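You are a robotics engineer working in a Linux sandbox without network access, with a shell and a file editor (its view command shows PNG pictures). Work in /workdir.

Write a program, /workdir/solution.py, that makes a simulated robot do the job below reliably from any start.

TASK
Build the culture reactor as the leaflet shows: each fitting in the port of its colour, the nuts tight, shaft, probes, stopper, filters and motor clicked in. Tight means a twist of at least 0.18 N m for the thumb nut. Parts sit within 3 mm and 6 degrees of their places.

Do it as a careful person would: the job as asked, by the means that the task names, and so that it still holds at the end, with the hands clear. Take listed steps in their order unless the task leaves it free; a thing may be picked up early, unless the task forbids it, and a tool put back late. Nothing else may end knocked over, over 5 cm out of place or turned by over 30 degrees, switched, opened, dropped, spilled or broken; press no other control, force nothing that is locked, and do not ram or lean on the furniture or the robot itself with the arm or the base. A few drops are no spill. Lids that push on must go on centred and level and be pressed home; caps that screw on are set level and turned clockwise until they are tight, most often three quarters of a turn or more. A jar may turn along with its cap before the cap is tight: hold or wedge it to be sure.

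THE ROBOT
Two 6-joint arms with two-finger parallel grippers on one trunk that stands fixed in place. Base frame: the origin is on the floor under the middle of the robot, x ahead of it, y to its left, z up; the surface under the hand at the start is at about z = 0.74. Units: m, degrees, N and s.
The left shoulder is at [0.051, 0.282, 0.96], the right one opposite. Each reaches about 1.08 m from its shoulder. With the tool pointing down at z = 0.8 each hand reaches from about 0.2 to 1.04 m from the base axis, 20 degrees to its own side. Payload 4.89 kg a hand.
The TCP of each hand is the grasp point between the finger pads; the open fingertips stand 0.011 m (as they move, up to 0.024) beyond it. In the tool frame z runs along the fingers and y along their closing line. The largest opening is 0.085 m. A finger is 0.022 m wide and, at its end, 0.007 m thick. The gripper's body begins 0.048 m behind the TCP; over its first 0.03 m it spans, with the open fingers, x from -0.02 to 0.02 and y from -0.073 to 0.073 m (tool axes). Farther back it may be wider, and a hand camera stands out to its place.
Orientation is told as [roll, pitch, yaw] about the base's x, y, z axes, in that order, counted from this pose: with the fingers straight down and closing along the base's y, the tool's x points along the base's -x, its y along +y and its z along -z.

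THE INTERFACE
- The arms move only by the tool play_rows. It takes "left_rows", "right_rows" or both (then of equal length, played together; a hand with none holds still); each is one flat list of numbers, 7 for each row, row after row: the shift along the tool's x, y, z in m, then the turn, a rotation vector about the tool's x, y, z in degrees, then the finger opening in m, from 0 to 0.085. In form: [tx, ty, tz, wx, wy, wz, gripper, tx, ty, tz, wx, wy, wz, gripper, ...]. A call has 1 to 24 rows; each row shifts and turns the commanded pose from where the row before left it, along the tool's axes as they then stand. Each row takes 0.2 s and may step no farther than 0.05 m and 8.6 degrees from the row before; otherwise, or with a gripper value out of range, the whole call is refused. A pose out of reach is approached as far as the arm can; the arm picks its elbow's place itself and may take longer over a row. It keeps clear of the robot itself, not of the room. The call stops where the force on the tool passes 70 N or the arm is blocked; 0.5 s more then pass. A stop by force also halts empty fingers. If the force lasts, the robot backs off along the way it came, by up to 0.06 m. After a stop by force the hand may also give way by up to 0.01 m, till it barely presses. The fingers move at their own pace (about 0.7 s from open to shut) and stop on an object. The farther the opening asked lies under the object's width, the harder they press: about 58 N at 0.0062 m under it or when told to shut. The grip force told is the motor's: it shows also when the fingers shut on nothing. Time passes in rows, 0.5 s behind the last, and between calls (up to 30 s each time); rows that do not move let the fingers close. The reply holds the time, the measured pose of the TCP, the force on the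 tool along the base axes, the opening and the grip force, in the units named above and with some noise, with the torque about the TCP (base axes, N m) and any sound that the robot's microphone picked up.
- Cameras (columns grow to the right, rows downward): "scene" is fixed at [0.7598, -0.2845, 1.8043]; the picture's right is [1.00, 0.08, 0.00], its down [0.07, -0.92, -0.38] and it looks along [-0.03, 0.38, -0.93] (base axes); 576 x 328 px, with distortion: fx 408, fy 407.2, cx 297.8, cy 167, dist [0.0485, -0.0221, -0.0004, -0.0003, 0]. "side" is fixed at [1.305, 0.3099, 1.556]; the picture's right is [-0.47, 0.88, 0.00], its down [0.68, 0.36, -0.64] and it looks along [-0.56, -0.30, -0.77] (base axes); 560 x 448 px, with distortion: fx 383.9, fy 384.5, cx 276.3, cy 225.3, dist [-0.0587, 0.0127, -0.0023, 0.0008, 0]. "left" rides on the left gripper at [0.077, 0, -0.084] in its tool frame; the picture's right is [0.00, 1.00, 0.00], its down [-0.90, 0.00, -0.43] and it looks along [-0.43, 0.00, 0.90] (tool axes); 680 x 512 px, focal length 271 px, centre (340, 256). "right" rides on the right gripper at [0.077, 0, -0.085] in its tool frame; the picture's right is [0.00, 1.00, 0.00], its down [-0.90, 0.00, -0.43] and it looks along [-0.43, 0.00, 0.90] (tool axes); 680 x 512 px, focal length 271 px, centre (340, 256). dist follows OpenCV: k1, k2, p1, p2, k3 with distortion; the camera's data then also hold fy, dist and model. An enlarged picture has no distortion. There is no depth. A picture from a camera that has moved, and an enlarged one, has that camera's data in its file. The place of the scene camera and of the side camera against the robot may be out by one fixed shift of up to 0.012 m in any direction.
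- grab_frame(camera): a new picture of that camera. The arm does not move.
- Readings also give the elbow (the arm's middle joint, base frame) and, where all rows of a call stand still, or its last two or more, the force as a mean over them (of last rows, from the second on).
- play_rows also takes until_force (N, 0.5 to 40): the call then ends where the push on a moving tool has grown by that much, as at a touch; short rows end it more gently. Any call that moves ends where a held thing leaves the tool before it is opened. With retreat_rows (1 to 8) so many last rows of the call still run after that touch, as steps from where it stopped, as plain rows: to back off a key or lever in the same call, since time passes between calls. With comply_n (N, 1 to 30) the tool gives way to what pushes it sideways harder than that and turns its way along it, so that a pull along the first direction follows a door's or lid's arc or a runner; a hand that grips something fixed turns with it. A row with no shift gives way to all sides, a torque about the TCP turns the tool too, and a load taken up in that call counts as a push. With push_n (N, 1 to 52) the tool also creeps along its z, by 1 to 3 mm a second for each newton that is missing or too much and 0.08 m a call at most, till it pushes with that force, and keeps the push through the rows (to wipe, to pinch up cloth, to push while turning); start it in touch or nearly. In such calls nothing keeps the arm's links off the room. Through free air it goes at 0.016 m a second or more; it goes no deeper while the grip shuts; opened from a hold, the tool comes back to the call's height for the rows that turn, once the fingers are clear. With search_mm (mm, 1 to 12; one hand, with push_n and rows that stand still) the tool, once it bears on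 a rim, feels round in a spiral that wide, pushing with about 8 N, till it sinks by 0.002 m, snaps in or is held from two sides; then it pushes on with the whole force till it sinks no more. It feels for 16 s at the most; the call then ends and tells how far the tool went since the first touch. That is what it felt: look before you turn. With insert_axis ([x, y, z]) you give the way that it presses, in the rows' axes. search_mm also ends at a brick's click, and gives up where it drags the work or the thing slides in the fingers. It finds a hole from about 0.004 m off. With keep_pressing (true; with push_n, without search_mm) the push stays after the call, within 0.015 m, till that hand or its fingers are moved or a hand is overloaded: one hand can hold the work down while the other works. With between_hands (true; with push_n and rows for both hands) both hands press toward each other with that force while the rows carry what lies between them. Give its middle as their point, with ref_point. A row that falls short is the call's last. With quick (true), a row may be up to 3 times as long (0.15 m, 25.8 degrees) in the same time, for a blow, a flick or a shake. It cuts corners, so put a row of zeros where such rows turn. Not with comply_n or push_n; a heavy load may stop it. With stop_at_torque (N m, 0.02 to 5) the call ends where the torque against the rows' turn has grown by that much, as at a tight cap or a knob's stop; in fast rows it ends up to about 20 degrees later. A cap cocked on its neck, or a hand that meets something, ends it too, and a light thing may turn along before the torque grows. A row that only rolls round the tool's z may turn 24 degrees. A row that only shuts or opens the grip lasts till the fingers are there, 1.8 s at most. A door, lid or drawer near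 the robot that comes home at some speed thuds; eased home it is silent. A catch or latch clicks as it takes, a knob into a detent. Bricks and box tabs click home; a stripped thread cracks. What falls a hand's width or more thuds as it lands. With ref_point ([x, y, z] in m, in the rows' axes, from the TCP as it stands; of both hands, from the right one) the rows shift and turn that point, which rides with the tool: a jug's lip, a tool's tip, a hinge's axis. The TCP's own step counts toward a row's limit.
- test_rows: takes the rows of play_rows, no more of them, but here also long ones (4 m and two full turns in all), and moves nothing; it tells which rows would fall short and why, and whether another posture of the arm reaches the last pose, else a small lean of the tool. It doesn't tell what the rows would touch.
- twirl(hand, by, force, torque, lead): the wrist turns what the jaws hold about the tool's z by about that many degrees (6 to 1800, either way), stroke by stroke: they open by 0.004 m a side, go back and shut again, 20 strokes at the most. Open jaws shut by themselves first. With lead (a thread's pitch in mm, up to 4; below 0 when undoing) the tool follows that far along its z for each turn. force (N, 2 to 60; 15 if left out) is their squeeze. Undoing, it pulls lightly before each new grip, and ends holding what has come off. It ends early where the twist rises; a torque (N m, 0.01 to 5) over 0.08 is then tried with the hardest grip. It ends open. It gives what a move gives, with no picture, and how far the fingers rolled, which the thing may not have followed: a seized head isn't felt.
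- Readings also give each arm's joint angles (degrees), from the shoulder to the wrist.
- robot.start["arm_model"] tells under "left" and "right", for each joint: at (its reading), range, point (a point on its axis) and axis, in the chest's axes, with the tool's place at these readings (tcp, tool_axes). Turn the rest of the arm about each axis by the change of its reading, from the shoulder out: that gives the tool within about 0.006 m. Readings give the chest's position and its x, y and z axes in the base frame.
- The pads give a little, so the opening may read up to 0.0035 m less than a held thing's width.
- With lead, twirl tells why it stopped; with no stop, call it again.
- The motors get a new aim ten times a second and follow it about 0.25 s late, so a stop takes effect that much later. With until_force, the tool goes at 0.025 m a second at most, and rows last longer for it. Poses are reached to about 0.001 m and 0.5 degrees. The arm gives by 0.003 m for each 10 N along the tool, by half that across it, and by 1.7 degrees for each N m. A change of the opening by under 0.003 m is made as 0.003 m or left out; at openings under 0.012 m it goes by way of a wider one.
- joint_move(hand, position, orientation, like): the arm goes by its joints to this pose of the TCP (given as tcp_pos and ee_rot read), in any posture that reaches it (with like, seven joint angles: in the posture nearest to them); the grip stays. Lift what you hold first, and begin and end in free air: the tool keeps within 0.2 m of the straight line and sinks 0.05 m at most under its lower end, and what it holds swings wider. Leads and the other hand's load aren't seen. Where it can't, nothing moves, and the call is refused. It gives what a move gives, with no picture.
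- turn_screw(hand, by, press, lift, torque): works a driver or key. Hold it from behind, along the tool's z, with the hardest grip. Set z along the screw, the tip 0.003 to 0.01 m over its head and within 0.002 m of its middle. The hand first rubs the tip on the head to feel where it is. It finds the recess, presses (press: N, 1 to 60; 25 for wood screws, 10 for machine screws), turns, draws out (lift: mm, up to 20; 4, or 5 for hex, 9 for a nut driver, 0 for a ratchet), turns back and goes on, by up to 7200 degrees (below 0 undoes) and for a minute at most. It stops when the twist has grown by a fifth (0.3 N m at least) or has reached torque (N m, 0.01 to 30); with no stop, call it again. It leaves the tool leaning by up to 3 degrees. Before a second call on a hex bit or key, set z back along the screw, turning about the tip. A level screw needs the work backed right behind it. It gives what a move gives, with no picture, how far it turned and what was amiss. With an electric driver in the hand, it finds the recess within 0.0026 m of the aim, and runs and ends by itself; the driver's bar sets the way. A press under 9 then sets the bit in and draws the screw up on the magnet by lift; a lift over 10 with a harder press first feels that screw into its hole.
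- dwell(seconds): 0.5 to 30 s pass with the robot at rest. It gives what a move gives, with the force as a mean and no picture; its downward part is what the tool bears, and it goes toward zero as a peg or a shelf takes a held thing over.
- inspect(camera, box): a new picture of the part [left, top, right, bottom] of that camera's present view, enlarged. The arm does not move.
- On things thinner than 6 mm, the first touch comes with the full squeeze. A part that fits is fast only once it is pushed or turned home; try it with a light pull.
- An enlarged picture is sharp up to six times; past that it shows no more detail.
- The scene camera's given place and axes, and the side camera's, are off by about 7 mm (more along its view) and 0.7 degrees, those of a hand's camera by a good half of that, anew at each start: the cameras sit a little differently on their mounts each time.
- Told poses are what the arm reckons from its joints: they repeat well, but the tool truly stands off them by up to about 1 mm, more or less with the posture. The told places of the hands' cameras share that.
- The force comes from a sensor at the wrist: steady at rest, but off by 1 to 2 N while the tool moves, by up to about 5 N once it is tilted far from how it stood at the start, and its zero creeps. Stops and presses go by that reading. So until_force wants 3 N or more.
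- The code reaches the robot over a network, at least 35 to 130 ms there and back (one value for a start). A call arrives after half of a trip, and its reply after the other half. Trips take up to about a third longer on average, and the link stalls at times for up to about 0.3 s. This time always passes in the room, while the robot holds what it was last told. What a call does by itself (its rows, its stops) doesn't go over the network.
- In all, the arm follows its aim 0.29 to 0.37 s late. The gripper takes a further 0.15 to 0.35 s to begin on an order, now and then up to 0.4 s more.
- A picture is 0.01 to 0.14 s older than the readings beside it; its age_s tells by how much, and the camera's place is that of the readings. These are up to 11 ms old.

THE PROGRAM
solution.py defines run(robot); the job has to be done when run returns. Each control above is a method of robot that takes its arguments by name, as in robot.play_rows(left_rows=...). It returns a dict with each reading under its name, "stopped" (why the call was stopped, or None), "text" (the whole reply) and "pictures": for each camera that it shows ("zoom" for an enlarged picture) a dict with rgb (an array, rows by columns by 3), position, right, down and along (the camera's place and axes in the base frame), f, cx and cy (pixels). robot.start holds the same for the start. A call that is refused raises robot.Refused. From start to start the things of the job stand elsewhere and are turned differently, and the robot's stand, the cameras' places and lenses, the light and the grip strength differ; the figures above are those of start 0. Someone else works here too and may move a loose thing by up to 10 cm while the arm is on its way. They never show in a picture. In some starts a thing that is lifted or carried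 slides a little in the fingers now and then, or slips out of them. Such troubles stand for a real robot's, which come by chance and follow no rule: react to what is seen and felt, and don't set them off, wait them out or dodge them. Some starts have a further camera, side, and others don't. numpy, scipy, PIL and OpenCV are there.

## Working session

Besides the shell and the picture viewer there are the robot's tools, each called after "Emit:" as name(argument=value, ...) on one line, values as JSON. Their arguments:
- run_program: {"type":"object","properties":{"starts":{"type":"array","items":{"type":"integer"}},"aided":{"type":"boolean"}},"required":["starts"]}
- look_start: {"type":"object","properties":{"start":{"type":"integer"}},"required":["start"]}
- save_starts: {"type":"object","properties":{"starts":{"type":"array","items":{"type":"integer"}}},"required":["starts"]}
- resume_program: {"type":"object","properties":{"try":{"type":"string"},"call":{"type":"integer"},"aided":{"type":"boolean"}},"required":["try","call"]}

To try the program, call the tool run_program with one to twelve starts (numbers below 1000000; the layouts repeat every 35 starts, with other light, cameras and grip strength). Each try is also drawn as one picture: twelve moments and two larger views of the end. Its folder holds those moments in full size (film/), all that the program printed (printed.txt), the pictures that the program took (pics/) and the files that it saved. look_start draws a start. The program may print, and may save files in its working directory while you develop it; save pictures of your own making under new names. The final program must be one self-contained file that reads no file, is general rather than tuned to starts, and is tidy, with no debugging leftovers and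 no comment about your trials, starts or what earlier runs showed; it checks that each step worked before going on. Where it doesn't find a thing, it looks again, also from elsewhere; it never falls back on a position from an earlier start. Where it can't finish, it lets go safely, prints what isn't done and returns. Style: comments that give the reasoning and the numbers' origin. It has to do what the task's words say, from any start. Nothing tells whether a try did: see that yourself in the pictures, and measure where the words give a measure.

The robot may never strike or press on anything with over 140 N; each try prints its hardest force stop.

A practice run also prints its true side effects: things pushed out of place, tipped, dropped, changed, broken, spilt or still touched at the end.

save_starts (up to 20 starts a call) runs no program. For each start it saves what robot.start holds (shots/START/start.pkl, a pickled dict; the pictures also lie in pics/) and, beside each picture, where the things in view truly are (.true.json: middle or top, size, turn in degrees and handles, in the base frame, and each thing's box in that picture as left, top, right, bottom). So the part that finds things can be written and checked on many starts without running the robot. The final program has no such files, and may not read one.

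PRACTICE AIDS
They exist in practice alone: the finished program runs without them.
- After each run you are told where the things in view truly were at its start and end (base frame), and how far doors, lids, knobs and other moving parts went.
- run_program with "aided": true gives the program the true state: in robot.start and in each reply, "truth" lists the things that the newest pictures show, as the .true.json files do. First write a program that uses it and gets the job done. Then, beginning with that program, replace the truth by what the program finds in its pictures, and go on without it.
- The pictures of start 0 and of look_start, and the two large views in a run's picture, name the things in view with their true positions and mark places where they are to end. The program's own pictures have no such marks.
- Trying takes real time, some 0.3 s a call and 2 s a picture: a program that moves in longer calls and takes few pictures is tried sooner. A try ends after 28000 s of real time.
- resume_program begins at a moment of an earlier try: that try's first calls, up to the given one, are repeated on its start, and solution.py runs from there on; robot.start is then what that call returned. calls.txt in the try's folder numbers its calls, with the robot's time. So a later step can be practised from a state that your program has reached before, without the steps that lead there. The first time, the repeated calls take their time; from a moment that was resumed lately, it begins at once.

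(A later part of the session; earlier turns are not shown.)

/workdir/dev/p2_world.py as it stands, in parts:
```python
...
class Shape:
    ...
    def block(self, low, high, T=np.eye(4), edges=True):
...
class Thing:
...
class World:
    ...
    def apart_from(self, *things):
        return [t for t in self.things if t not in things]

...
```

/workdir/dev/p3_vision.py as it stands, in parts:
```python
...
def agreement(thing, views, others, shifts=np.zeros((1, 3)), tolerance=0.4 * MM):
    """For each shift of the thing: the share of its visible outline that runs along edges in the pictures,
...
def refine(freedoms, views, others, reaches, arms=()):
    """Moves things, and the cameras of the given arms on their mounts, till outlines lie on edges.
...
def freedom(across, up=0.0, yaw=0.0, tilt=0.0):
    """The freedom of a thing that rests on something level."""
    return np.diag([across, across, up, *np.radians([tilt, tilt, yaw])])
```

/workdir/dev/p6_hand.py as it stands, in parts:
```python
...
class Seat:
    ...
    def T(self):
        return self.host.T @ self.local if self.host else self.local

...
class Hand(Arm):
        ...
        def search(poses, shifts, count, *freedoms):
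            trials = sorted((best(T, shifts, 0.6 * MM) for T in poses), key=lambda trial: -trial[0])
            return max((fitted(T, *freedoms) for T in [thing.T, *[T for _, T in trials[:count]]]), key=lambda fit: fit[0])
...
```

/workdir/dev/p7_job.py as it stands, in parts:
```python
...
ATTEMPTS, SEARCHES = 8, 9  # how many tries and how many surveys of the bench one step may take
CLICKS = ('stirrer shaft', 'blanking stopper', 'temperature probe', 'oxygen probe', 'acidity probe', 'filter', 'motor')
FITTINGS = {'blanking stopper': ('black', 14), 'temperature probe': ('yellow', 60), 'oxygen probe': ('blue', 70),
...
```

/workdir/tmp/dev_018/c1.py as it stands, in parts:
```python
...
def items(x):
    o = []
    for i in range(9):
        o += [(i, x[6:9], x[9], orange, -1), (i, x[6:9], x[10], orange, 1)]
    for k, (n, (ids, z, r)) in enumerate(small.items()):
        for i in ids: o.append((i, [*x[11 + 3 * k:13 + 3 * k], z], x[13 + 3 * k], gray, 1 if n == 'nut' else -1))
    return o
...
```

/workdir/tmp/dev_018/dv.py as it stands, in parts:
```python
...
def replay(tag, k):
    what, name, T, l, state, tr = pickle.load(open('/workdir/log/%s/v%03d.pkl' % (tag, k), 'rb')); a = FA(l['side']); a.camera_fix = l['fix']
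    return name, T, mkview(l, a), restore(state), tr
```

```bash
cd /workdir/dev; cat > t33.py <<'EOF'
from p7_job import *
import dv
np.set_printoptions(precision=1, suppress=True)
for tag, ks in (('026_start13', (8, 9, 10)), ('026_start13', (14, 15, 16)), ('026_start1', None), ('026_start24', None), ('026_start34', None)):
    if ks is None:
        import re
        ks = [int(m.group(1)) for l in open('/workdir/log/%s/log.txt' % tag) for m in [re.search(r' fit (?:stirrer|temper|oxygen|acid|vent|air).*tilt 0.*#(\d+)', l)] if m][:8]
    R = [dv.replay(tag, k) for k in ks]; V = [r[2] for r in R]; w = R[0][3]; rack = w.one('rack')
    top = Shape()
    for n, at in RACK.items(): top.rim(RACK_TOP, 5.5 if n == 'stirrer shaft' else 6.5, at)
    top.block((-68, -44, RACK_TOP - .1), (68, 44, RACK_TOP))
    t = Thing('top', top, rack.T); refine({t: freedom(3 * MM, 4 * MM, 2)}, V, [x for x in w.things if x is not rack and not x.lost], np.array([2, 1.2, .6, .3, .3]) * MM)
    print(tag, len(V), 'top moved', (t.T[:3, 3] - rack.T[:3, 3]) * 1e3, agreement(t, V, w.apart_from(rack))[0])
    if ks[0] == 8:
        s = Thing('stirrer shaft', KINDS['stirrer shaft'].shape, R[0][1]); refine({s: freedom(3 * MM, 4 * MM, 2, 2)}, V, w.apart_from(w.one('stirrer shaft')), np.array([2, 1.2, .6, .3, .3]) * MM); print(s.middle * 1e3, s.tilt, agreement(s, V, [rack])[0])
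EOF
./py t33.py; grep -h "fit .*tilt 8[0-9]\|fit .*tilt 9[0-9]\|scrutinised" /workdir/log/0{18,19,24,26}*/log.txt | grep true-seen | grep -E ", 7[6-9][0-9]\.[0-9]\] |, 8[0-9][0-9]\.[0-9]\] " | cut -c1-150 | head -20
```

```text
026_start13 3 top moved [-0.8 -0.8  1.1] [0.7]
[771.4 -44.4 782.1] 92.95701124418818 [0.5]
026_start13 3 top moved [-1.  -0.9  1. ] [0.7]
026_start1 8 top moved [-1.9 -0.   1.1] [0.8]
026_start24 8 top moved [0.4 0.  0.9] [0.9]
026_start34 8 top moved [-0.2  0.4  0.8] [0.7]
159/308s fit stirrer shaft [758.5, -58.5, 782.8] by [11.4, -0.4, -0.1] tilt 90.0 agree 0.60 #11 true-seen [9.5, 15.5, 2.2] tilt 90
171/366s fit stirrer shaft [748.6, -65.8, 782.7] by [5.4, 7.9, -0.1] tilt 90.0 agree 0.67 #12 true-seen [13.4, 23.8, 2.3] tilt 90
184/432s fit stirrer shaft [739.0, -79.3, 782.7] by [5.8, 1.9, -0.0] tilt 90.0 agree 0.50 #13 true-seen [22.0, 37.3, 2.3] tilt 90
207/511s scrutinised [746.3, -52.1, 777.7] 0.62 #14 #15 #16 true-seen [-29.4, -37.3, 20.1] tilt 90
215/532s fit stirrer shaft [875.3, -16.2, 764.9] by [-2.2, 11.9, -0.0] tilt 90.0 agree 0.02 #17 true-seen [-108.3, -30.8, 20.1] tilt 90
1005/1734s fit acidity probe [741.0, 107.4, 767.5] by [-0.3, -0.1, -1.1] tilt 87.5 agree 0.81 #99 true-seen [1.0, 1.6, 1.5] tilt 91
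1008/1741s fit acidity probe [740.9, 107.3, 767.4] by [-0.0, -0.0, -0.1] tilt 87.5 agree 0.60 #100 true-seen [1.1, 1.7, 1.6] tilt 91
```

```bash
cd /workdir/dev; wc -l p*.py; cat p1_kin.py p2_world.py
```

```text
   178 p1_kin.py
   487 p2_world.py
   210 p3_vision.py
   190 p4_arm.py
   344 p5_survey.py
   494 p6_hand.py
   446 p7_job.py
  2349 total
import contextlib
import functools
import itertools
import math

import cv2
import numpy as np
from scipy.spatial import ConvexHull, KDTree
from scipy.spatial.transform import Rotation

MM = 0.001
UP = np.array([0.0, 0.0, 1.0])
TABLE = 0.74  # height of the bench, from the task's description


# ---------------------------------------------------------------- poses
# A pose is a 4 x 4 matrix; a stack of them is a path.

def pose(position=(0, 0, 0), rotation=np.eye(3)):
    T = np.eye(4)
    T[:3, :3], T[:3, 3] = rotation, position
    return T


def turn(axis, degrees):
    return Rotation.from_rotvec(np.radians(degrees) * unit(axis)).as_matrix()


def unit(v):
    v = np.asarray(v, float)
    return v / np.maximum(np.linalg.norm(v, axis=-1, keepdims=True), 1e-12)


def heading(degrees):
    return np.array([math.cos(math.radians(degrees)), math.sin(math.radians(degrees)), 0.0])


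def bearing(v):
    return math.degrees(math.atan2(v[1], v[0]))


def angle(a, b):
    return math.degrees(math.acos(np.clip(unit(a) @ unit(b), -1, 1)))


def wrap(degrees):
    return (degrees + 180) % 360 - 180


def inverse(T):
    return pose(-T[:3, :3].T @ T[:3, 3], T[:3, :3].T)


def apply(T, points):
    return np.asarray(points) @ T[:3, :3].T + T[:3, 3]


def shifted(path, by):
    return path + np.outer([*by, 0], [0, 0, 0, 1])


def raised(path, by):
    return shifted(path, (0, 0, by))


def spins(T, angles):
    """The pose turned about its own z by each of the angles."""
    return np.array([T @ pose(rotation=turn(UP, a)) for a in angles])


def standing(x, y, z=TABLE, yaw=0.0):
    return pose((x, y, z), turn(UP, yaw))


def flat_distance(a, b):
    return math.hypot(a[0] - b[0], a[1] - b[1])


def motion(A, B):
    """The shift and the turn (a rotation vector in degrees) from A to B, in A's axes."""
    T = inverse(A) @ B
    return np.r_[T[:3, 3], Rotation.from_matrix(T[:3, :3]).as_rotvec(degrees=True)]


def line(A, B, step=0.01, degrees=4.0):
    """The poses from A (left out) straight to B."""
    w = Rotation.from_matrix(A[:3, :3].T @ B[:3, :3]).as_rotvec()
    d = B[:3, 3] - A[:3, 3]
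    n = max(1, math.ceil(np.linalg.norm(d) / step - 1e-6), math.ceil(np.degrees(np.linalg.norm(w)) / degrees - 1e-6))
    k = np.arange(1, n + 1)[:, None] / n
    path = np.tile(np.eye(4), (n, 1, 1))
    path[:, :3, :3] = A[:3, :3] @ Rotation.from_rotvec(k * w).as_matrix()
    path[:, :3, 3] = A[:3, 3] + k * d
    return path


FINGERS_DOWN = np.diag([-1.0, 1.0, -1.0])  # the tool's axes at roll = pitch = yaw = 0


def hand_axes(yaw, lean=0.0, roll=0.0):
    """Tool axes with the camera looking toward `yaw`. A positive lean swings the fingers the same way, which
    brings the camera underneath; a roll makes one finger lower than the other."""
    return turn(UP, yaw) @ turn((1, 0, 0), roll) @ turn((0, 1, 0), -lean) @ FINGERS_DOWN


def tip_length(opening):
    """How far the fingertips stand beyond the TCP. The fingers swing on 57.5 mm links, which gives the
    11 mm (open) to 24 mm of the robot's description."""
    return math.sqrt(0.0575 ** 2 - (opening / 2 - 0.0057) ** 2) - 0.033


# ---------------------------------------------------------------- arm geometry

class Linkage:
    """Closed-form kinematics of one arm with the elbow up; lengths as in robot.start["arm_model"]."""
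    UPPER, FORE, SIDE, WRIST, TOOL = 0.425, 0.392, 0.134, 0.1, 0.242
    # Turn, shoulder, elbow, wrist pitch, wrist tilt and roll. The elbow stays 14 degrees from straight and the
    # wrist 30 from lined up, where the arm follows badly; the roll ends 3 degrees short of the allowed 170.
    LOW = np.radians([-165, -90, 14, -60, -60, -167])
    HIGH = np.radians([165, 108, 155, 268, 60, 167])

    def __init__(self, foot):
        self.foot = np.asarray(foot, float)
        self.side = -self.SIDE * np.sign(foot[1])  # the wrist sits toward the robot's middle

    def joints(self, path):
        """Joint angles for the poses, and whether each pose is within reach."""
        path = path.reshape(-1, 4, 4)
        W = path[:, :3, 3] - self.TOOL * path[:, :3, 2] - self.foot
        out = np.sqrt(np.maximum(W[:, 0] ** 2 + W[:, 1] ** 2 - self.SIDE ** 2, 1e-6))
        q = np.empty((len(path), 6))
        q[:, 0] = np.arctan2(W[:, 1], W[:, 0]) - np.arctan2(self.side, out)
        M = Rotation.from_euler('z', -q[:, :1]).as_matrix() @ path[:, :3, :3] @ FINGERS_DOWN
        pitch = np.arctan2(M[:, 0, 2], M[:, 2, 2])
        x, z = out - self.WRIST * np.cos(pitch), W[:, 2] + self.WRIST * np.sin(pitch)
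        bend = (x * x + z * z - self.UPPER ** 2 - self.FORE ** 2) / (2 * self.UPPER * self.FORE)
        q[:, 2] = np.arccos(np.clip(bend, -1, 1))
        q[:, 1] = np.arctan2(x, z) - np.arctan2(self.FORE * np.sin(q[:, 2]), self.UPPER + self.FORE * np.cos(q[:, 2]))
        q[:, 3] = q[:, 1] + q[:, 2] - pitch
        q[:, 4] = -np.arcsin(np.clip(M[:, 1, 2], -1, 1))
        q[:, 5] = np.arctan2(M[:, 1, 0], M[:, 1, 1])
        return q, ((q >= self.LOW) & (q <= self.HIGH)).all(1) & (out > 0.2)

    def reaches(self, path):
        q, ok = self.joints(path)
        return bool(ok.all()) and (len(q) < 2 or np.abs(np.diff(q[:, 5])).max() < math.pi)

    def chain(self, q):
        """Elbow, forearm's end, two wrist points and tool pose for rows of joint angles."""
        def in_plane(a):
            return np.stack([np.sin(a), 0 * a, np.cos(a)], 1)
        pitch = q[:, 1] + q[:, 2] - q[:, 3]
        elbow = self.UPPER * in_plane(q[:, 1])
        fore = elbow + self.FORE * in_plane(q[:, 1] + q[:, 2])
        first = fore + [0, self.side, 0]
        second = first + self.WRIST * in_plane(pitch + math.pi / 2)
        swing = Rotation.from_euler('z', q[:, :1])
        points = [swing.apply(p) + self.foot for p in (elbow, fore, first, second)]
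        path = np.tile(np.eye(4), (len(q), 1, 1))
        wrist = Rotation.from_euler('YXZ', np.stack([pitch, q[:, 4], q[:, 5]], 1))
        path[:, :3, :3] = (swing * wrist).as_matrix() @ FINGERS_DOWN
        path[:, :3, 3] = points[3] + self.TOOL * path[:, :3, 2]
        return points, path

    def sweep(self, A, B):
        """The poses from A (left out) to B with all joints moving evenly, so that none passes its limit."""
        (a, b), _ = self.joints(np.stack([A, B]))
        n = max(1, math.ceil(np.abs((b - a) * [3, 3, 3, 1.5, 1.5, 1]).max() / math.radians(4)))
        path = self.chain(a + (b - a) * np.arange(1, n + 1)[:, None] / n)[1]
        path[-1] = B
        return path


LOG = []  # dev
def log(*a):  # dev
    for f in LOG: f(*a)  # dev
def mm(v): return np.round(np.asarray(v) * 1e3, 1).tolist()  # dev
def dm(A, B): m = motion(A, B); return mm(A[:3, :3] @ m[:3]), np.round(A[:3, :3] @ m[3:], 1).tolist()  # dev
from p1_kin import *


# ---------------------------------------------------------------- shapes
# One description of each thing serves to find it in pictures and to keep the hand off it. All sizes are in mm
# and were measured on the kit with the hand camera; the origin is the middle of the underside, z points up.

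def within(points, box, border):
    inside = (points > box[0] - border) & (points < box[1] + border)
    return functools.reduce(np.logical_and, np.moveaxis(inside, -1, 0))


def bounds(points):
    return np.array([(column.min(), column.max()) for column in points.T]).T


class Shape:
    def __init__(self, margin=0):
        self.margin = margin * MM  # extra room that the hand leaves it
        self.drums = []    # x, y, bottom, top, radius, inner radius (above 0 for the glass, which hides nothing)
        self.blocks = []   # pose, half sizes
        self.rims = []     # circles that show as edges: x, y, z, radius
        self.bends = []    # blunt circles: x, y, z, radius, and the profile's steps before and after them
        self.flanks = []   # turned faces, which show by their outline: x, y, z0, r0, z1, r1
        self.creases = []  # straight edges: both ends
        self.spots = []    # point, colour

    def turned(self, profile, at=(0, 0)):
        """Adds a turned body from its (height, radius) corners, bottom to top. Blunt corners hardly show,
        except against the background."""
        sides = np.diff(profile, axis=0)
        for k, (z, r) in enumerate(profile):
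            if k in (0, len(sides)) or angle(sides[k - 1], sides[k]) > 55:
                self.rim(z, r, at)
            else:
                self.bends.append(np.r_[np.array([*at, z, r]) * MM, sides[k - 1], sides[k]])
        for (z0, r0), (z1, r1) in zip(profile, profile[1:]):
            if z1 > z0:
                self.flanks.append(np.array([*at, z0, r0, z1, r1]) * MM)
                self.drum(z0, z1, min(r0, r1), at)
        return self

    def rim(self, z, r, at=(0, 0)):
        self.rims.append(np.array([*at, z, r]) * MM)
        return self

    def drum(self, bottom, top, r, at=(0, 0), inner=0):
        self.drums.append(np.array([*at, bottom, top, r, inner]) * MM)
        return self

    def block(self, low, high, T=np.eye(4), edges=True):
        low, high = np.array(low) * MM, np.array(high) * MM
        self.blocks.append((T @ pose((low + high) / 2), np.abs(high - low) / 2))
        if edges:
            for axis, a, b in itertools.product(range(3), (0, 1), (0, 1)):
                ends = [np.where(np.roll([e, a, b], axis), high, low) for e in (0, 1)]
                self.creases.append(apply(T, ends))
        return self

    def spot(self, colour, z, r=0, at=(0, 0), count=1):
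        for a in np.arange(count) * 360 / count:
            self.spots.append(((np.array([*at, z]) + r * heading(a)) * MM, colour))
        return self

    def add(self, other, T):
        """Adds another shape that stands upright in the pose T."""
        def moved(x, y, z):
            return apply(T, (x, y, z))
        self.drums += [np.r_[moved(*d[:3]), d[3] + T[2, 3], d[4:]] for d in other.drums]
        self.rims += [np.r_[moved(*rim[:3]), rim[3]] for rim in other.rims]
        self.bends += [np.r_[moved(*bend[:3]), bend[3:]] for bend in other.bends]
        self.flanks += [np.r_[moved(*f[:3]), f[3], f[4] + T[2, 3], f[5]] for f in other.flanks]
        self.blocks += [(T @ B, half) for B, half in other.blocks]
        self.creases += [apply(T, ends) for ends in other.creases]
        self.spots += [(apply(T, point), colour) for point, colour in other.spots]

    def pieces(self):
        """Points all over the surface of each drum and block, closer together on the thinner ones."""
        def spread(a, b, gap):
            return np.linspace(a, b, max(2, math.ceil((b - a) / gap) + 1))
        points = []
        for x, y, bottom, top, r, inner in self.drums:
            gap = np.clip(r / 2, 4 * MM, 14 * MM)
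            rings = [(z, r) for z in spread(bottom, top, gap)] + [(z, inner or r / 2) for z in (bottom, top)]
            points.append(np.array([(x + s * math.cos(a), y + s * math.sin(a), z)
                                    for z, s in rings for a in spread(0, 2 * math.pi, gap / s)[1:]]))
        for T, half in self.blocks:
            gap = np.clip(half.min(), 4 * MM, 14 * MM)
            grid = np.stack(np.meshgrid(*[spread(-h, h, gap) for h in half]), -1).reshape(-1, 3)
            points.append(apply(T, grid[(np.abs(grid) > half - 1e-6).any(1)]))
        return points

    def skin(self):
        return np.concatenate(self.pieces)

    def box(self):
        return bounds(self.skin)

    def ball(self):
        """Middle and radius of a ball round the shape."""
        return self.box.mean(0), np.linalg.norm(self.skin - self.box.mean(0), axis=1).max()

    def distance(self, points, cap):
        """Distance from the surface, up to `cap`; below 0 inside."""
        distance, near = np.full(len(points), cap), within(points, self.box, cap)
        if not near.any():
            return distance
        points = points[near]
        excess = [np.abs(apply(inverse(T), points)) - half for T, half in self.blocks]
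        for x, y, bottom, top, r, inner in self.drums:
            out = np.hypot(points[:, 0] - x, points[:, 1] - y)
            across = np.maximum(out - r, inner - out) if inner else out - r
            excess.append(np.stack([across, np.maximum(bottom - points[:, 2], points[:, 2] - top)], 1))
        each = [np.linalg.norm(np.maximum(e, 0), axis=1) + np.minimum(e.max(1), 0) for e in excess]
        distance[near] = np.minimum(np.min(each, 0), cap)
        return distance

    def hides(self, points, eye, slack):
        """Which points lie behind the shape, shrunk by `slack`, as seen from the eye."""
        def slab(start, ray, low, high):
            ray = np.where(np.abs(ray) < 1e-9, 1e-9, ray)
            a, b = (low - start) / ray, (high - start) / ray
            return np.minimum(a, b), np.maximum(a, b)
        ray, hidden = eye - points, np.zeros(len(points), bool)
        for T, half in self.blocks:
            enter, leave = slab(apply(inverse(T), points), ray @ T[:3, :3], slack - half, half - slack)
            enter, leave = enter.max(1), leave.min(1)
            hidden |= (np.maximum(enter, 0) < leave) & (leave < 1)  # a block round the eye is the camera's housing
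        drums = np.array([d for d in self.drums if not d[5]])
        if len(drums):
            x, y, bottom, top, r, _ = drums.T
            dx, dy, flat = points[:, :1] - x, points[:, 1:2] - y, (ray[:, :2] ** 2).sum(1, keepdims=True) + 1e-12
            nearest = -(dx * ray[:, :1] + dy * ray[:, 1:2]) / flat
            half = np.sqrt(np.maximum(nearest ** 2 - (dx * dx + dy * dy - (r - slack) ** 2) / flat, 0))
            enter, leave = slab(points[:, 2:], ray[:, 2:], bottom + slack, top - slack)
            enter, leave = np.maximum(enter, nearest - half), np.minimum(leave, nearest + half)
            hidden |= (np.maximum(enter, 0) < np.minimum(leave, 1)).any(1)
        return hidden

    def outline(self, eye, gap):
        """Points, `gap` apart, on all lines that may show as edges from the eye, and the lines' directions."""
        def middles(length):
            n = max(1, round(length / gap))
            return (np.arange(n)[:, None] + 0.5) / n
        points, ways, lines = [], [], list(self.creases)
        for x, y, z, r, *steps in self.rims + self.bends:
            a = 2 * math.pi * middles(max(2 * math.pi * r, 8 * gap))
            if steps:  # only where just one of the two faces is turned away
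                out = (eye[0] - x) * np.cos(a) + (eye[1] - y) * np.sin(a) - r
                a = a[(out * steps[::2] - (eye[2] - z) * np.array(steps[1::2])).prod(1) < 0]
            points.append(np.hstack([x + r * np.cos(a), y + r * np.sin(a), z + 0 * a]))
            ways.append(np.hstack([-np.sin(a), np.cos(a), 0 * a]))
        for x, y, z0, r0, z1, r1 in self.flanks:
< truncated lines 345-362 >
...= 6, 13, 24


def round_about(radius, degrees):
    return radius * heading(degrees)[:2]


def base_shape():
    shape = Shape().block((-85, -90, 0), (85, 90, 20)).drum(20, 32, 62, inner=VESSEL_INSIDE)
    shape.drum(20, VESSEL_TOP, VESSEL_OUTSIDE, inner=VESSEL_INSIDE)
    shape.rim(VESSEL_TOP, VESSEL_OUTSIDE).rim(VESSEL_TOP, VESSEL_INSIDE).spot('gasket', VESSEL_TOP, 52.4, count=16)
    shape.drum(20, BEARING_TOP, 11).rim(BEARING_TOP, 11)
    for a in STUD_ANGLES:
        stud = [(20, 6), (VESSEL_TOP, 6), (VESSEL_TOP, 3), (STUD_TOP - 1, 3), (STUD_TOP, 2)]
        shape.turned(stud, round_about(STUD_CIRCLE, a))
    return shape


def plate_shape():
    shape = Shape().drum(0, PLATE_TOP, 62).turned([(PLATE_TOP, 16), (BOSS_TOP - 1.5, 16), (BOSS_TOP, 14.5)])
    shape.rim(BOSS_TOP - 1.5, 16).rim(BOSS_TOP, 5.3)
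    for a in STUD_ANGLES:
        shape.rim(PLATE_TOP, 3.45, round_about(STUD_CIRCLE, a))
        for out, r in ((35, 39), (58, 24), (STUD_CIRCLE, 14)):
            shape.drum(0, PLATE_TOP, r, round_about(out, a))
    for colour, a in PORTS.items():
        at = round_about(PORT_CIRCLE, a)
        shape.turned([(PLATE_TOP, 10), (COLLAR_TOP, 10)], at).rim(COLLAR_TOP, 7.5, at)
        shape.spot(colour, COLLAR_TOP, 8.5, at, 4)
    return shape


def impeller_shape(blades, pitch):
    shape = Shape().turned([(0, 9), (19, 9)]).rim(19, 5.5).drum(0, 10, 20, inner=9)
    for a in np.arange(blades) * 360 / blades:
        shape.block((8, -0.8, -4.9), (20, 0.8, 4.9), pose((0, 0, 5.2 * MM), turn(UP, a) @ turn((1, 0, 0), pitch)))
    return shape


def probe_shape(stem, colour):
    head = [(0, 6), (0, 9), (32, 9), (34, 7), (34, 4.5), (40, 4.5)]
    shape = Shape().turned([(0, 4), (2, 6), *[(stem + z, r) for z, r in head]])
    return shape.rim(stem + 1.8, 9).rim(stem + 6, 9).spot(colour, stem + 34, 7, count=4)


def leaflet_shape():
    """An A3 sheet on a stand, leaning back by 30 degrees; the origin is the middle of its lower edge."""
    shape = Shape(margin=15).block((-210, 0, 0), (210, 1, 300), pose(rotation=turn((1, 0, 0), -30)))
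    return shape.block((-210, 150, 0), (210, 191, 250), edges=False)


@functools.lru_cache(maxsize=None)
def hand_shape(opening):
    """The gripper in the tool's frame, for an opening in whole mm; measured with the other hand's camera."""
    inner, tip = opening / 2, tip_length(opening * MM) / MM
    wide, shape = max(66, inner + 31), Shape().drum(-200, -100, 41)
    box = functools.partial(shape.block, edges=False)
    box((-20, -wide, -88), (20, wide, -62))        # knuckles
    box((-30, -41, -105), (30, 41, -56))           # housing
    box((-20, -25, -62), (20, 25, -48))            # palm
    box((-57, -17, -125), (-35, 17, -84))          # socket for the lead
    box((58, -16, -121), (100, 16, -79))           # camera
    box((35, -7, -131), (65, 7, -103))             # its stalk
    for side in (1, -1):
        box((-11, side * inner, tip - 37.5), (11, side * (inner + 7.5), tip))
        box((-18, side * (inner + 1), -62), (18, side * (inner + 16), tip - 39))
        back = np.array([(0, inner + 13, tip - 6), (0, inner + 30, tip - 48), (0, wide, -62)]) * (1, side, 1)
        for a, b, half in zip(back, back[1:], (12, 15)):  # the finger's slanting back and the link behind it
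            along = unit(a - b)
            axes = np.stack([(1, 0, 0), np.cross(along, (1, 0, 0)), along], 1)
            box((-half, 0, 0), (half, -12 * side, np.linalg.norm(a - b)), pose(b * MM, axes))
    return shape


class Kind:
    """A kind of part. It is `width` wide where the pads hold it, and the fingertips reach down to one of the
    heights `lows`, the first if there is room. The hand may lean by up to `lean` when it puts the part in.
    `period` is the turn about its axis after which it looks the same (0: any turn); `tilt` is that of its axis
    as the kit is laid out."""

    def __init__(self, shape, width, lows, lean=0, period=0, tilt=0, count=1):
        self.shape, self.lean, self.period, self.tilt, self.count = shape, lean, period, tilt, count
        self.width, self.lows, self.keyed = width * MM, np.array(lows) * MM, period == 360
        self.length = shape.skin[:, 2].max()
        self.stands = shape.rims[0][3] > 7 * MM  # whether its foot is wide enough to stand it on
        self.touched = (self.lows[0] + 8 * MM) * UP  # about the middle of where the pads bear
        stretches = [d for d in shape.drums if abs(2 * d[4] - self.width) < 0.1 * MM and not d[:2].any()]
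        self.core = np.concatenate([np.arange(*d[2:4], 1 * MM) for d in stretches])[:, None] * UP  # its axis there
        self.narrowest = 2 * (stretches[0][5] or stretches[0][4])  # the pads may close in between blades

    def pinches(self):
        """The part as so many other kinds, one for each place by which it can be lifted, those near its middle first."""
        places = [(2 * r, low) for x, y, bottom, top, r, _ in np.array(self.shape.drums) / MM if r > 4 and top - bottom > 8
                  and not (x or y) for low in np.arange(bottom - 6, top - 5, 8 if top - bottom < 30 else 14)]
        places.sort(key=lambda place: abs(place[1] + 11 - self.length / MM / 2))
        return [Kind(self.shape, width, [low], period=self.period) for width, low in places]

    def corners(self):
        return self.shape.outline(UP, 2 * MM)[0]

    def rest(self, tilt, spin):
        """Its pose at that tilt and turn about its axis, with its middle over the origin and its lowest point at 0."""
        R = turn((0, 1, 0), tilt) @ turn(UP, spin)
        return pose((-R[0, 2] * self.length / 2, 0, -(self.corners @ R[2]).min()), R)

    def rests(self):
        """The tilts of its axis in which it stays on a level top: on each side of its profile's hull that it
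        would have to be tipped off by 10 degrees or more."""
        drums = np.array(self.shape.drums)
        weights = (drums[:, 3] - drums[:, 2]) * drums[:, 4] ** 2
        centre = np.array([0, np.average(drums[:, 2:4].mean(1), weights=weights)])
        corners = np.array([(side * r, z) for _, _, *ends, r, _ in drums for z in ends for side in (1, -1)])
        hull, tilts = ConvexHull(corners), []
        for ends, (across, along, offset) in zip(hull.simplices, hull.equations):
            height = -(centre[1] * along + offset)
            spread = (corners[ends] - centre) @ (along, -across)
            if across > -1e-6 and min(spread.max(), -spread.min()) > height * math.tan(math.radians(10)):
                tilts.append(abs(math.degrees(math.atan2(across, -along))))
        return sorted(tilts, key=lambda tilt: abs(tilt - 90))


def ring_shape(radius, height, hole):
    return Shape().turned([(0, radius), (height, radius)]).rim(height, hole)


def nut_shape():
    return Shape().turned([(0, 7.5), (7, 7.5), (7, 13), (18, 13)]).rim(0, 3.4).rim(18, 3.4)


def shaft_shape():
    return Shape().turned([(0, 3.6), (1.5, 5), (119.5, 5), (121, 3.6)])


def filter_shape():
    profile = [(0, 1.7), (2, 3), (9.6, 3), (10, 4), (12, 12.5), (21, 12.5), (23.6, 4), (24, 3), (31, 2.5)]
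    return Shape().turned(profile).rim(15.5, 12.5).rim(17.5, 12.5)


def stopper_shape():
    return Shape().turned([(0, 4), (2, 6), (14, 6), (14, 9), (32.4, 9), (34, 7.4)]).rim(15.8, 9).rim(20, 9)


def condenser_shape():
    shape = Shape().turned([(0, 4), (2, 6), (40, 6), (40, 9), (56, 9), (56, 11), (73, 11), (73, 7.5), (86, 7.5)])
    return shape.rim(86, 4.5).spot('orange', 86, 6, count=4)


def air_pipe_shape():
    shape = Shape().turned([(0, 4), (2, 6), (75, 6), (75, 9), (91, 9), (91, 7.5), (121, 7.5)])
    return shape.rim(108, 7.5).rim(121, 4.5).spot('green', 121, 6, count=4)


def motor_shape():
    shape = Shape().turned([(0, 19.3), (78, 19.3), (80, 17.3), (80, 8), (83, 8)])
    return shape.rim(32, 19.3).rim(52.5, 19.3).rim(65, 19.3).rim(80, 17.3)


KINDS = {
    'stirrer shaft': Kind(shaft_shape(), 10, (94, 102), lean=60),
    'steel impeller': Kind(impeller_shape(6, 0), 18, (11.5,), period=60),
    'spacer sleeve': Kind(ring_shape(8.5, 20, 7), 17, (4,)),
    'plastic impeller': Kind(impeller_shape(3, 40), 18, (11.5,), period=120),
    'head plate': Kind(plate_shape(), 32, (13.8,), lean=45, period=360),
    'thumb nut': Kind(nut_shape(), 26, (5,), count=3),
    'drive coupling': Kind(ring_shape(10, 18, 6.8), 20, (4.5,)),
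    'blanking stopper': Kind(stopper_shape(), 18, (13, 16, 19), lean=60, tilt=90),
    'temperature probe': Kind(probe_shape(60, 'yellow'), 18, (74, 80), lean=60),
    'oxygen probe': Kind(probe_shape(70, 'blue'), 18, (84, 90), lean=60),
    'acidity probe': Kind(probe_shape(70, 'red'), 18, (84, 90), lean=60),
    'vent condenser': Kind(condenser_shape(), 22, (55, 61), lean=60),
    'air pipe': Kind(air_pipe_shape(), 15, (96, 104), lean=60),
    'filter': Kind(filter_shape(), 25, (6, 9, 12.5), lean=60, tilt=90, count=2),
    'motor': Kind(motor_shape(), 38.6, (36, 56), tilt=90),
}

# The rack's two rows of holes, 47 mm apart; the parts in them stand 4 mm above the bench.
RACK = {'stirrer shaft': (46, 23.5), 'air pipe': (0, 23.5), 'oxygen probe': (-46, 23.5),
        'temperature probe': (46, -23.5), 'acidity probe': (0, -23.5), 'vent condenser': (-46, -23.5)}
RACK_FLOOR, RACK_TOP = 4, 38
HOLDER_TOP, HOLDER_HOLES = 18, ((-42, 6.5), (0, 3.5), (42, 3.5))
SHELVES = {'base': 20, 'head plate': PLATE_TOP, 'rack': RACK_TOP, 'holder': HOLDER_TOP}  # tops that a part can lie on


def rack_shape():
    shape = Shape().block((-68, -44, 0), (68, 44, RACK_TOP))
    for name, at in RACK.items():
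        shape.rim(RACK_TOP, 5.5 if name == 'stirrer shaft' else 6.5, at)
    return shape


def holder_shape():
    shape = Shape().block((-62, -20, 0), (62, 20, HOLDER_TOP))
    for x, r in HOLDER_HOLES:
        shape.rim(HOLDER_TOP, r, (x, 0))
    return shape


# ---------------------------------------------------------------- what stands where

class Thing:
    def __init__(self, name, shape, T=np.eye(4), carrier=None, lost=False):
        self.name, self.shape, self.T, self.kind = name, shape, T, KINDS.get(name)
        self.carrier = carrier  # the thing that it sits in and moves with
        self.lost = lost  # whether it has to be looked for

    @property
    def middle(self):
        return apply(self.T, self.shape.ball[0])

    @property
    def tilt(self):
        return angle(self.T[:3, 2], UP)

    @property
    def skin(self):
        return apply(self.T, self.shape.skin)

    @property
    def foot(self):
        """The point under its middle on the level that it lies on."""
        return np.r_[self.middle[:2], max(self.skin[:, 2].min(), TABLE)]

    @property
    def shelf(self):
        """Points all over its broad top."""
        return self.skin[np.abs(self.shape.skin[:, 2] - SHELVES[self.name] * MM) < 0.1 * MM]

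    def moved(self, T):
        return Thing(self.name, self.shape, T)


def rack_place(name):
    return pose(np.array([*RACK[name], RACK_FLOOR]) * MM)


class World:
    """All things begin as lost, on the floor under the robot where they are in nothing's way."""

    def __init__(self):
        beam = Shape(margin=20).block((-100, -550, 800), (160, 550, 1000), edges=False)  # carries the two arms
        rack = Thing('rack', rack_shape(), lost=True)
        furniture = {'base': base_shape(), 'leaflet': leaflet_shape(), 'holder': holder_shape()}
        self.things = [Thing('robot', beam), rack, *[Thing(name, shape, lost=True) for name, shape in furniture.items()]]
        for name, kind in KINDS.items():
            self.things += [Thing(name, kind.shape, rack_place(name), rack) if name in RACK else
                            Thing(name, kind.shape, lost=True) for _ in range(kind.count)]
        self.bench = None  # corners of the bench's top

    def named(self, name):
        return [t for t in self.things if t.name == name]

    def one(self, name):
        return self.named(name)[0]

    def shelves(self):
        """The bench and the other level tops, each as points that span it."""
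        border = np.linspace(self.bench, np.roll(self.bench, 1, 0), 25).reshape(-1, 2)
        return [np.c_[border, [TABLE] * len(border)], *[t.shelf for t in self.things if t.name in SHELVES and not t.lost]]

    def inside_bench(self, points):
        """How far each point is from the bench's edge; below 0 beyond it."""
        sides = ConvexHull(self.bench).equations
        return -(np.asarray(points)[..., :2] @ sides[:, :2].T + sides[:, 2]).max(-1)

    def laden(self, thing):
        """The thing and all that it carries."""
        return [thing, *[t for other in self.things if other.carrier is thing for t in self.laden(other)]]

    def whole(self, thing):
        """A copy of the thing in one piece with all that it carries, and the things that are not part of it."""
        shape, parts = Shape(), self.laden(thing)
        for part in parts:
            shape.add(part.shape, inverse(thing.T) @ part.T)
        return Thing(thing.name, shape, thing.T), self.apart_from(*parts)

    def move(self, thing, T):
        change = T @ inverse(thing.T)
        for part in self.laden(thing):
            part.T = change @ part.T

    def apart_from(self, *things):
        return [t for t in self.things if t not in things]

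    def near(self, points, reach, ignore):
        things = self.apart_from(*ignore)
        reaches = np.array([[t.shape.ball[1] + t.shape.margin + reach] for t in things])
        return list(itertools.compress(things, within(np.array([t.middle for t in things]), bounds(points), reaches)))

    def clearance(self, points, ignore, cap):
        """Distance of each point from the nearest thing, up to `cap`. The bench's height is known better than
        the things' places, so it is counted as 2 mm farther off."""
        flat = points.reshape(-1, 3)
        room = np.minimum(flat[:, 2] - TABLE + 2 * MM, cap)
        for thing in self.near(flat, cap, ignore):
            margin = thing.shape.margin
            room = np.minimum(room, thing.shape.distance(apply(inverse(thing.T), flat), cap + margin) - margin)
        return room.reshape(points.shape[:-1])

    def room(self, shape, path, ignore, cap=0.02):
        """The least clearance of the shape in each of the poses."""
        skins = shape.skin @ path[:, :3, :3].transpose(0, 2, 1) + path[:, None, :3, 3]
        room = self.clearance(skins, ignore, cap).min(1)
        slim = [t.skin for t in self.near(skins.reshape(-1, 3), cap, ignore) if not t.shape.margin]
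        if slim:  # a stud could pass between the shape's points, so the things' points are tried as well
            slim = np.concatenate(slim)
            for k, (T, skin) in enumerate(zip(path, skins)):
                points = slim[within(slim, bounds(skin), cap)]
                if len(points) and room[k] > 0:
                    room[k] = min(room[k], shape.distance(apply(inverse(T), points), cap).min())
        return room
```

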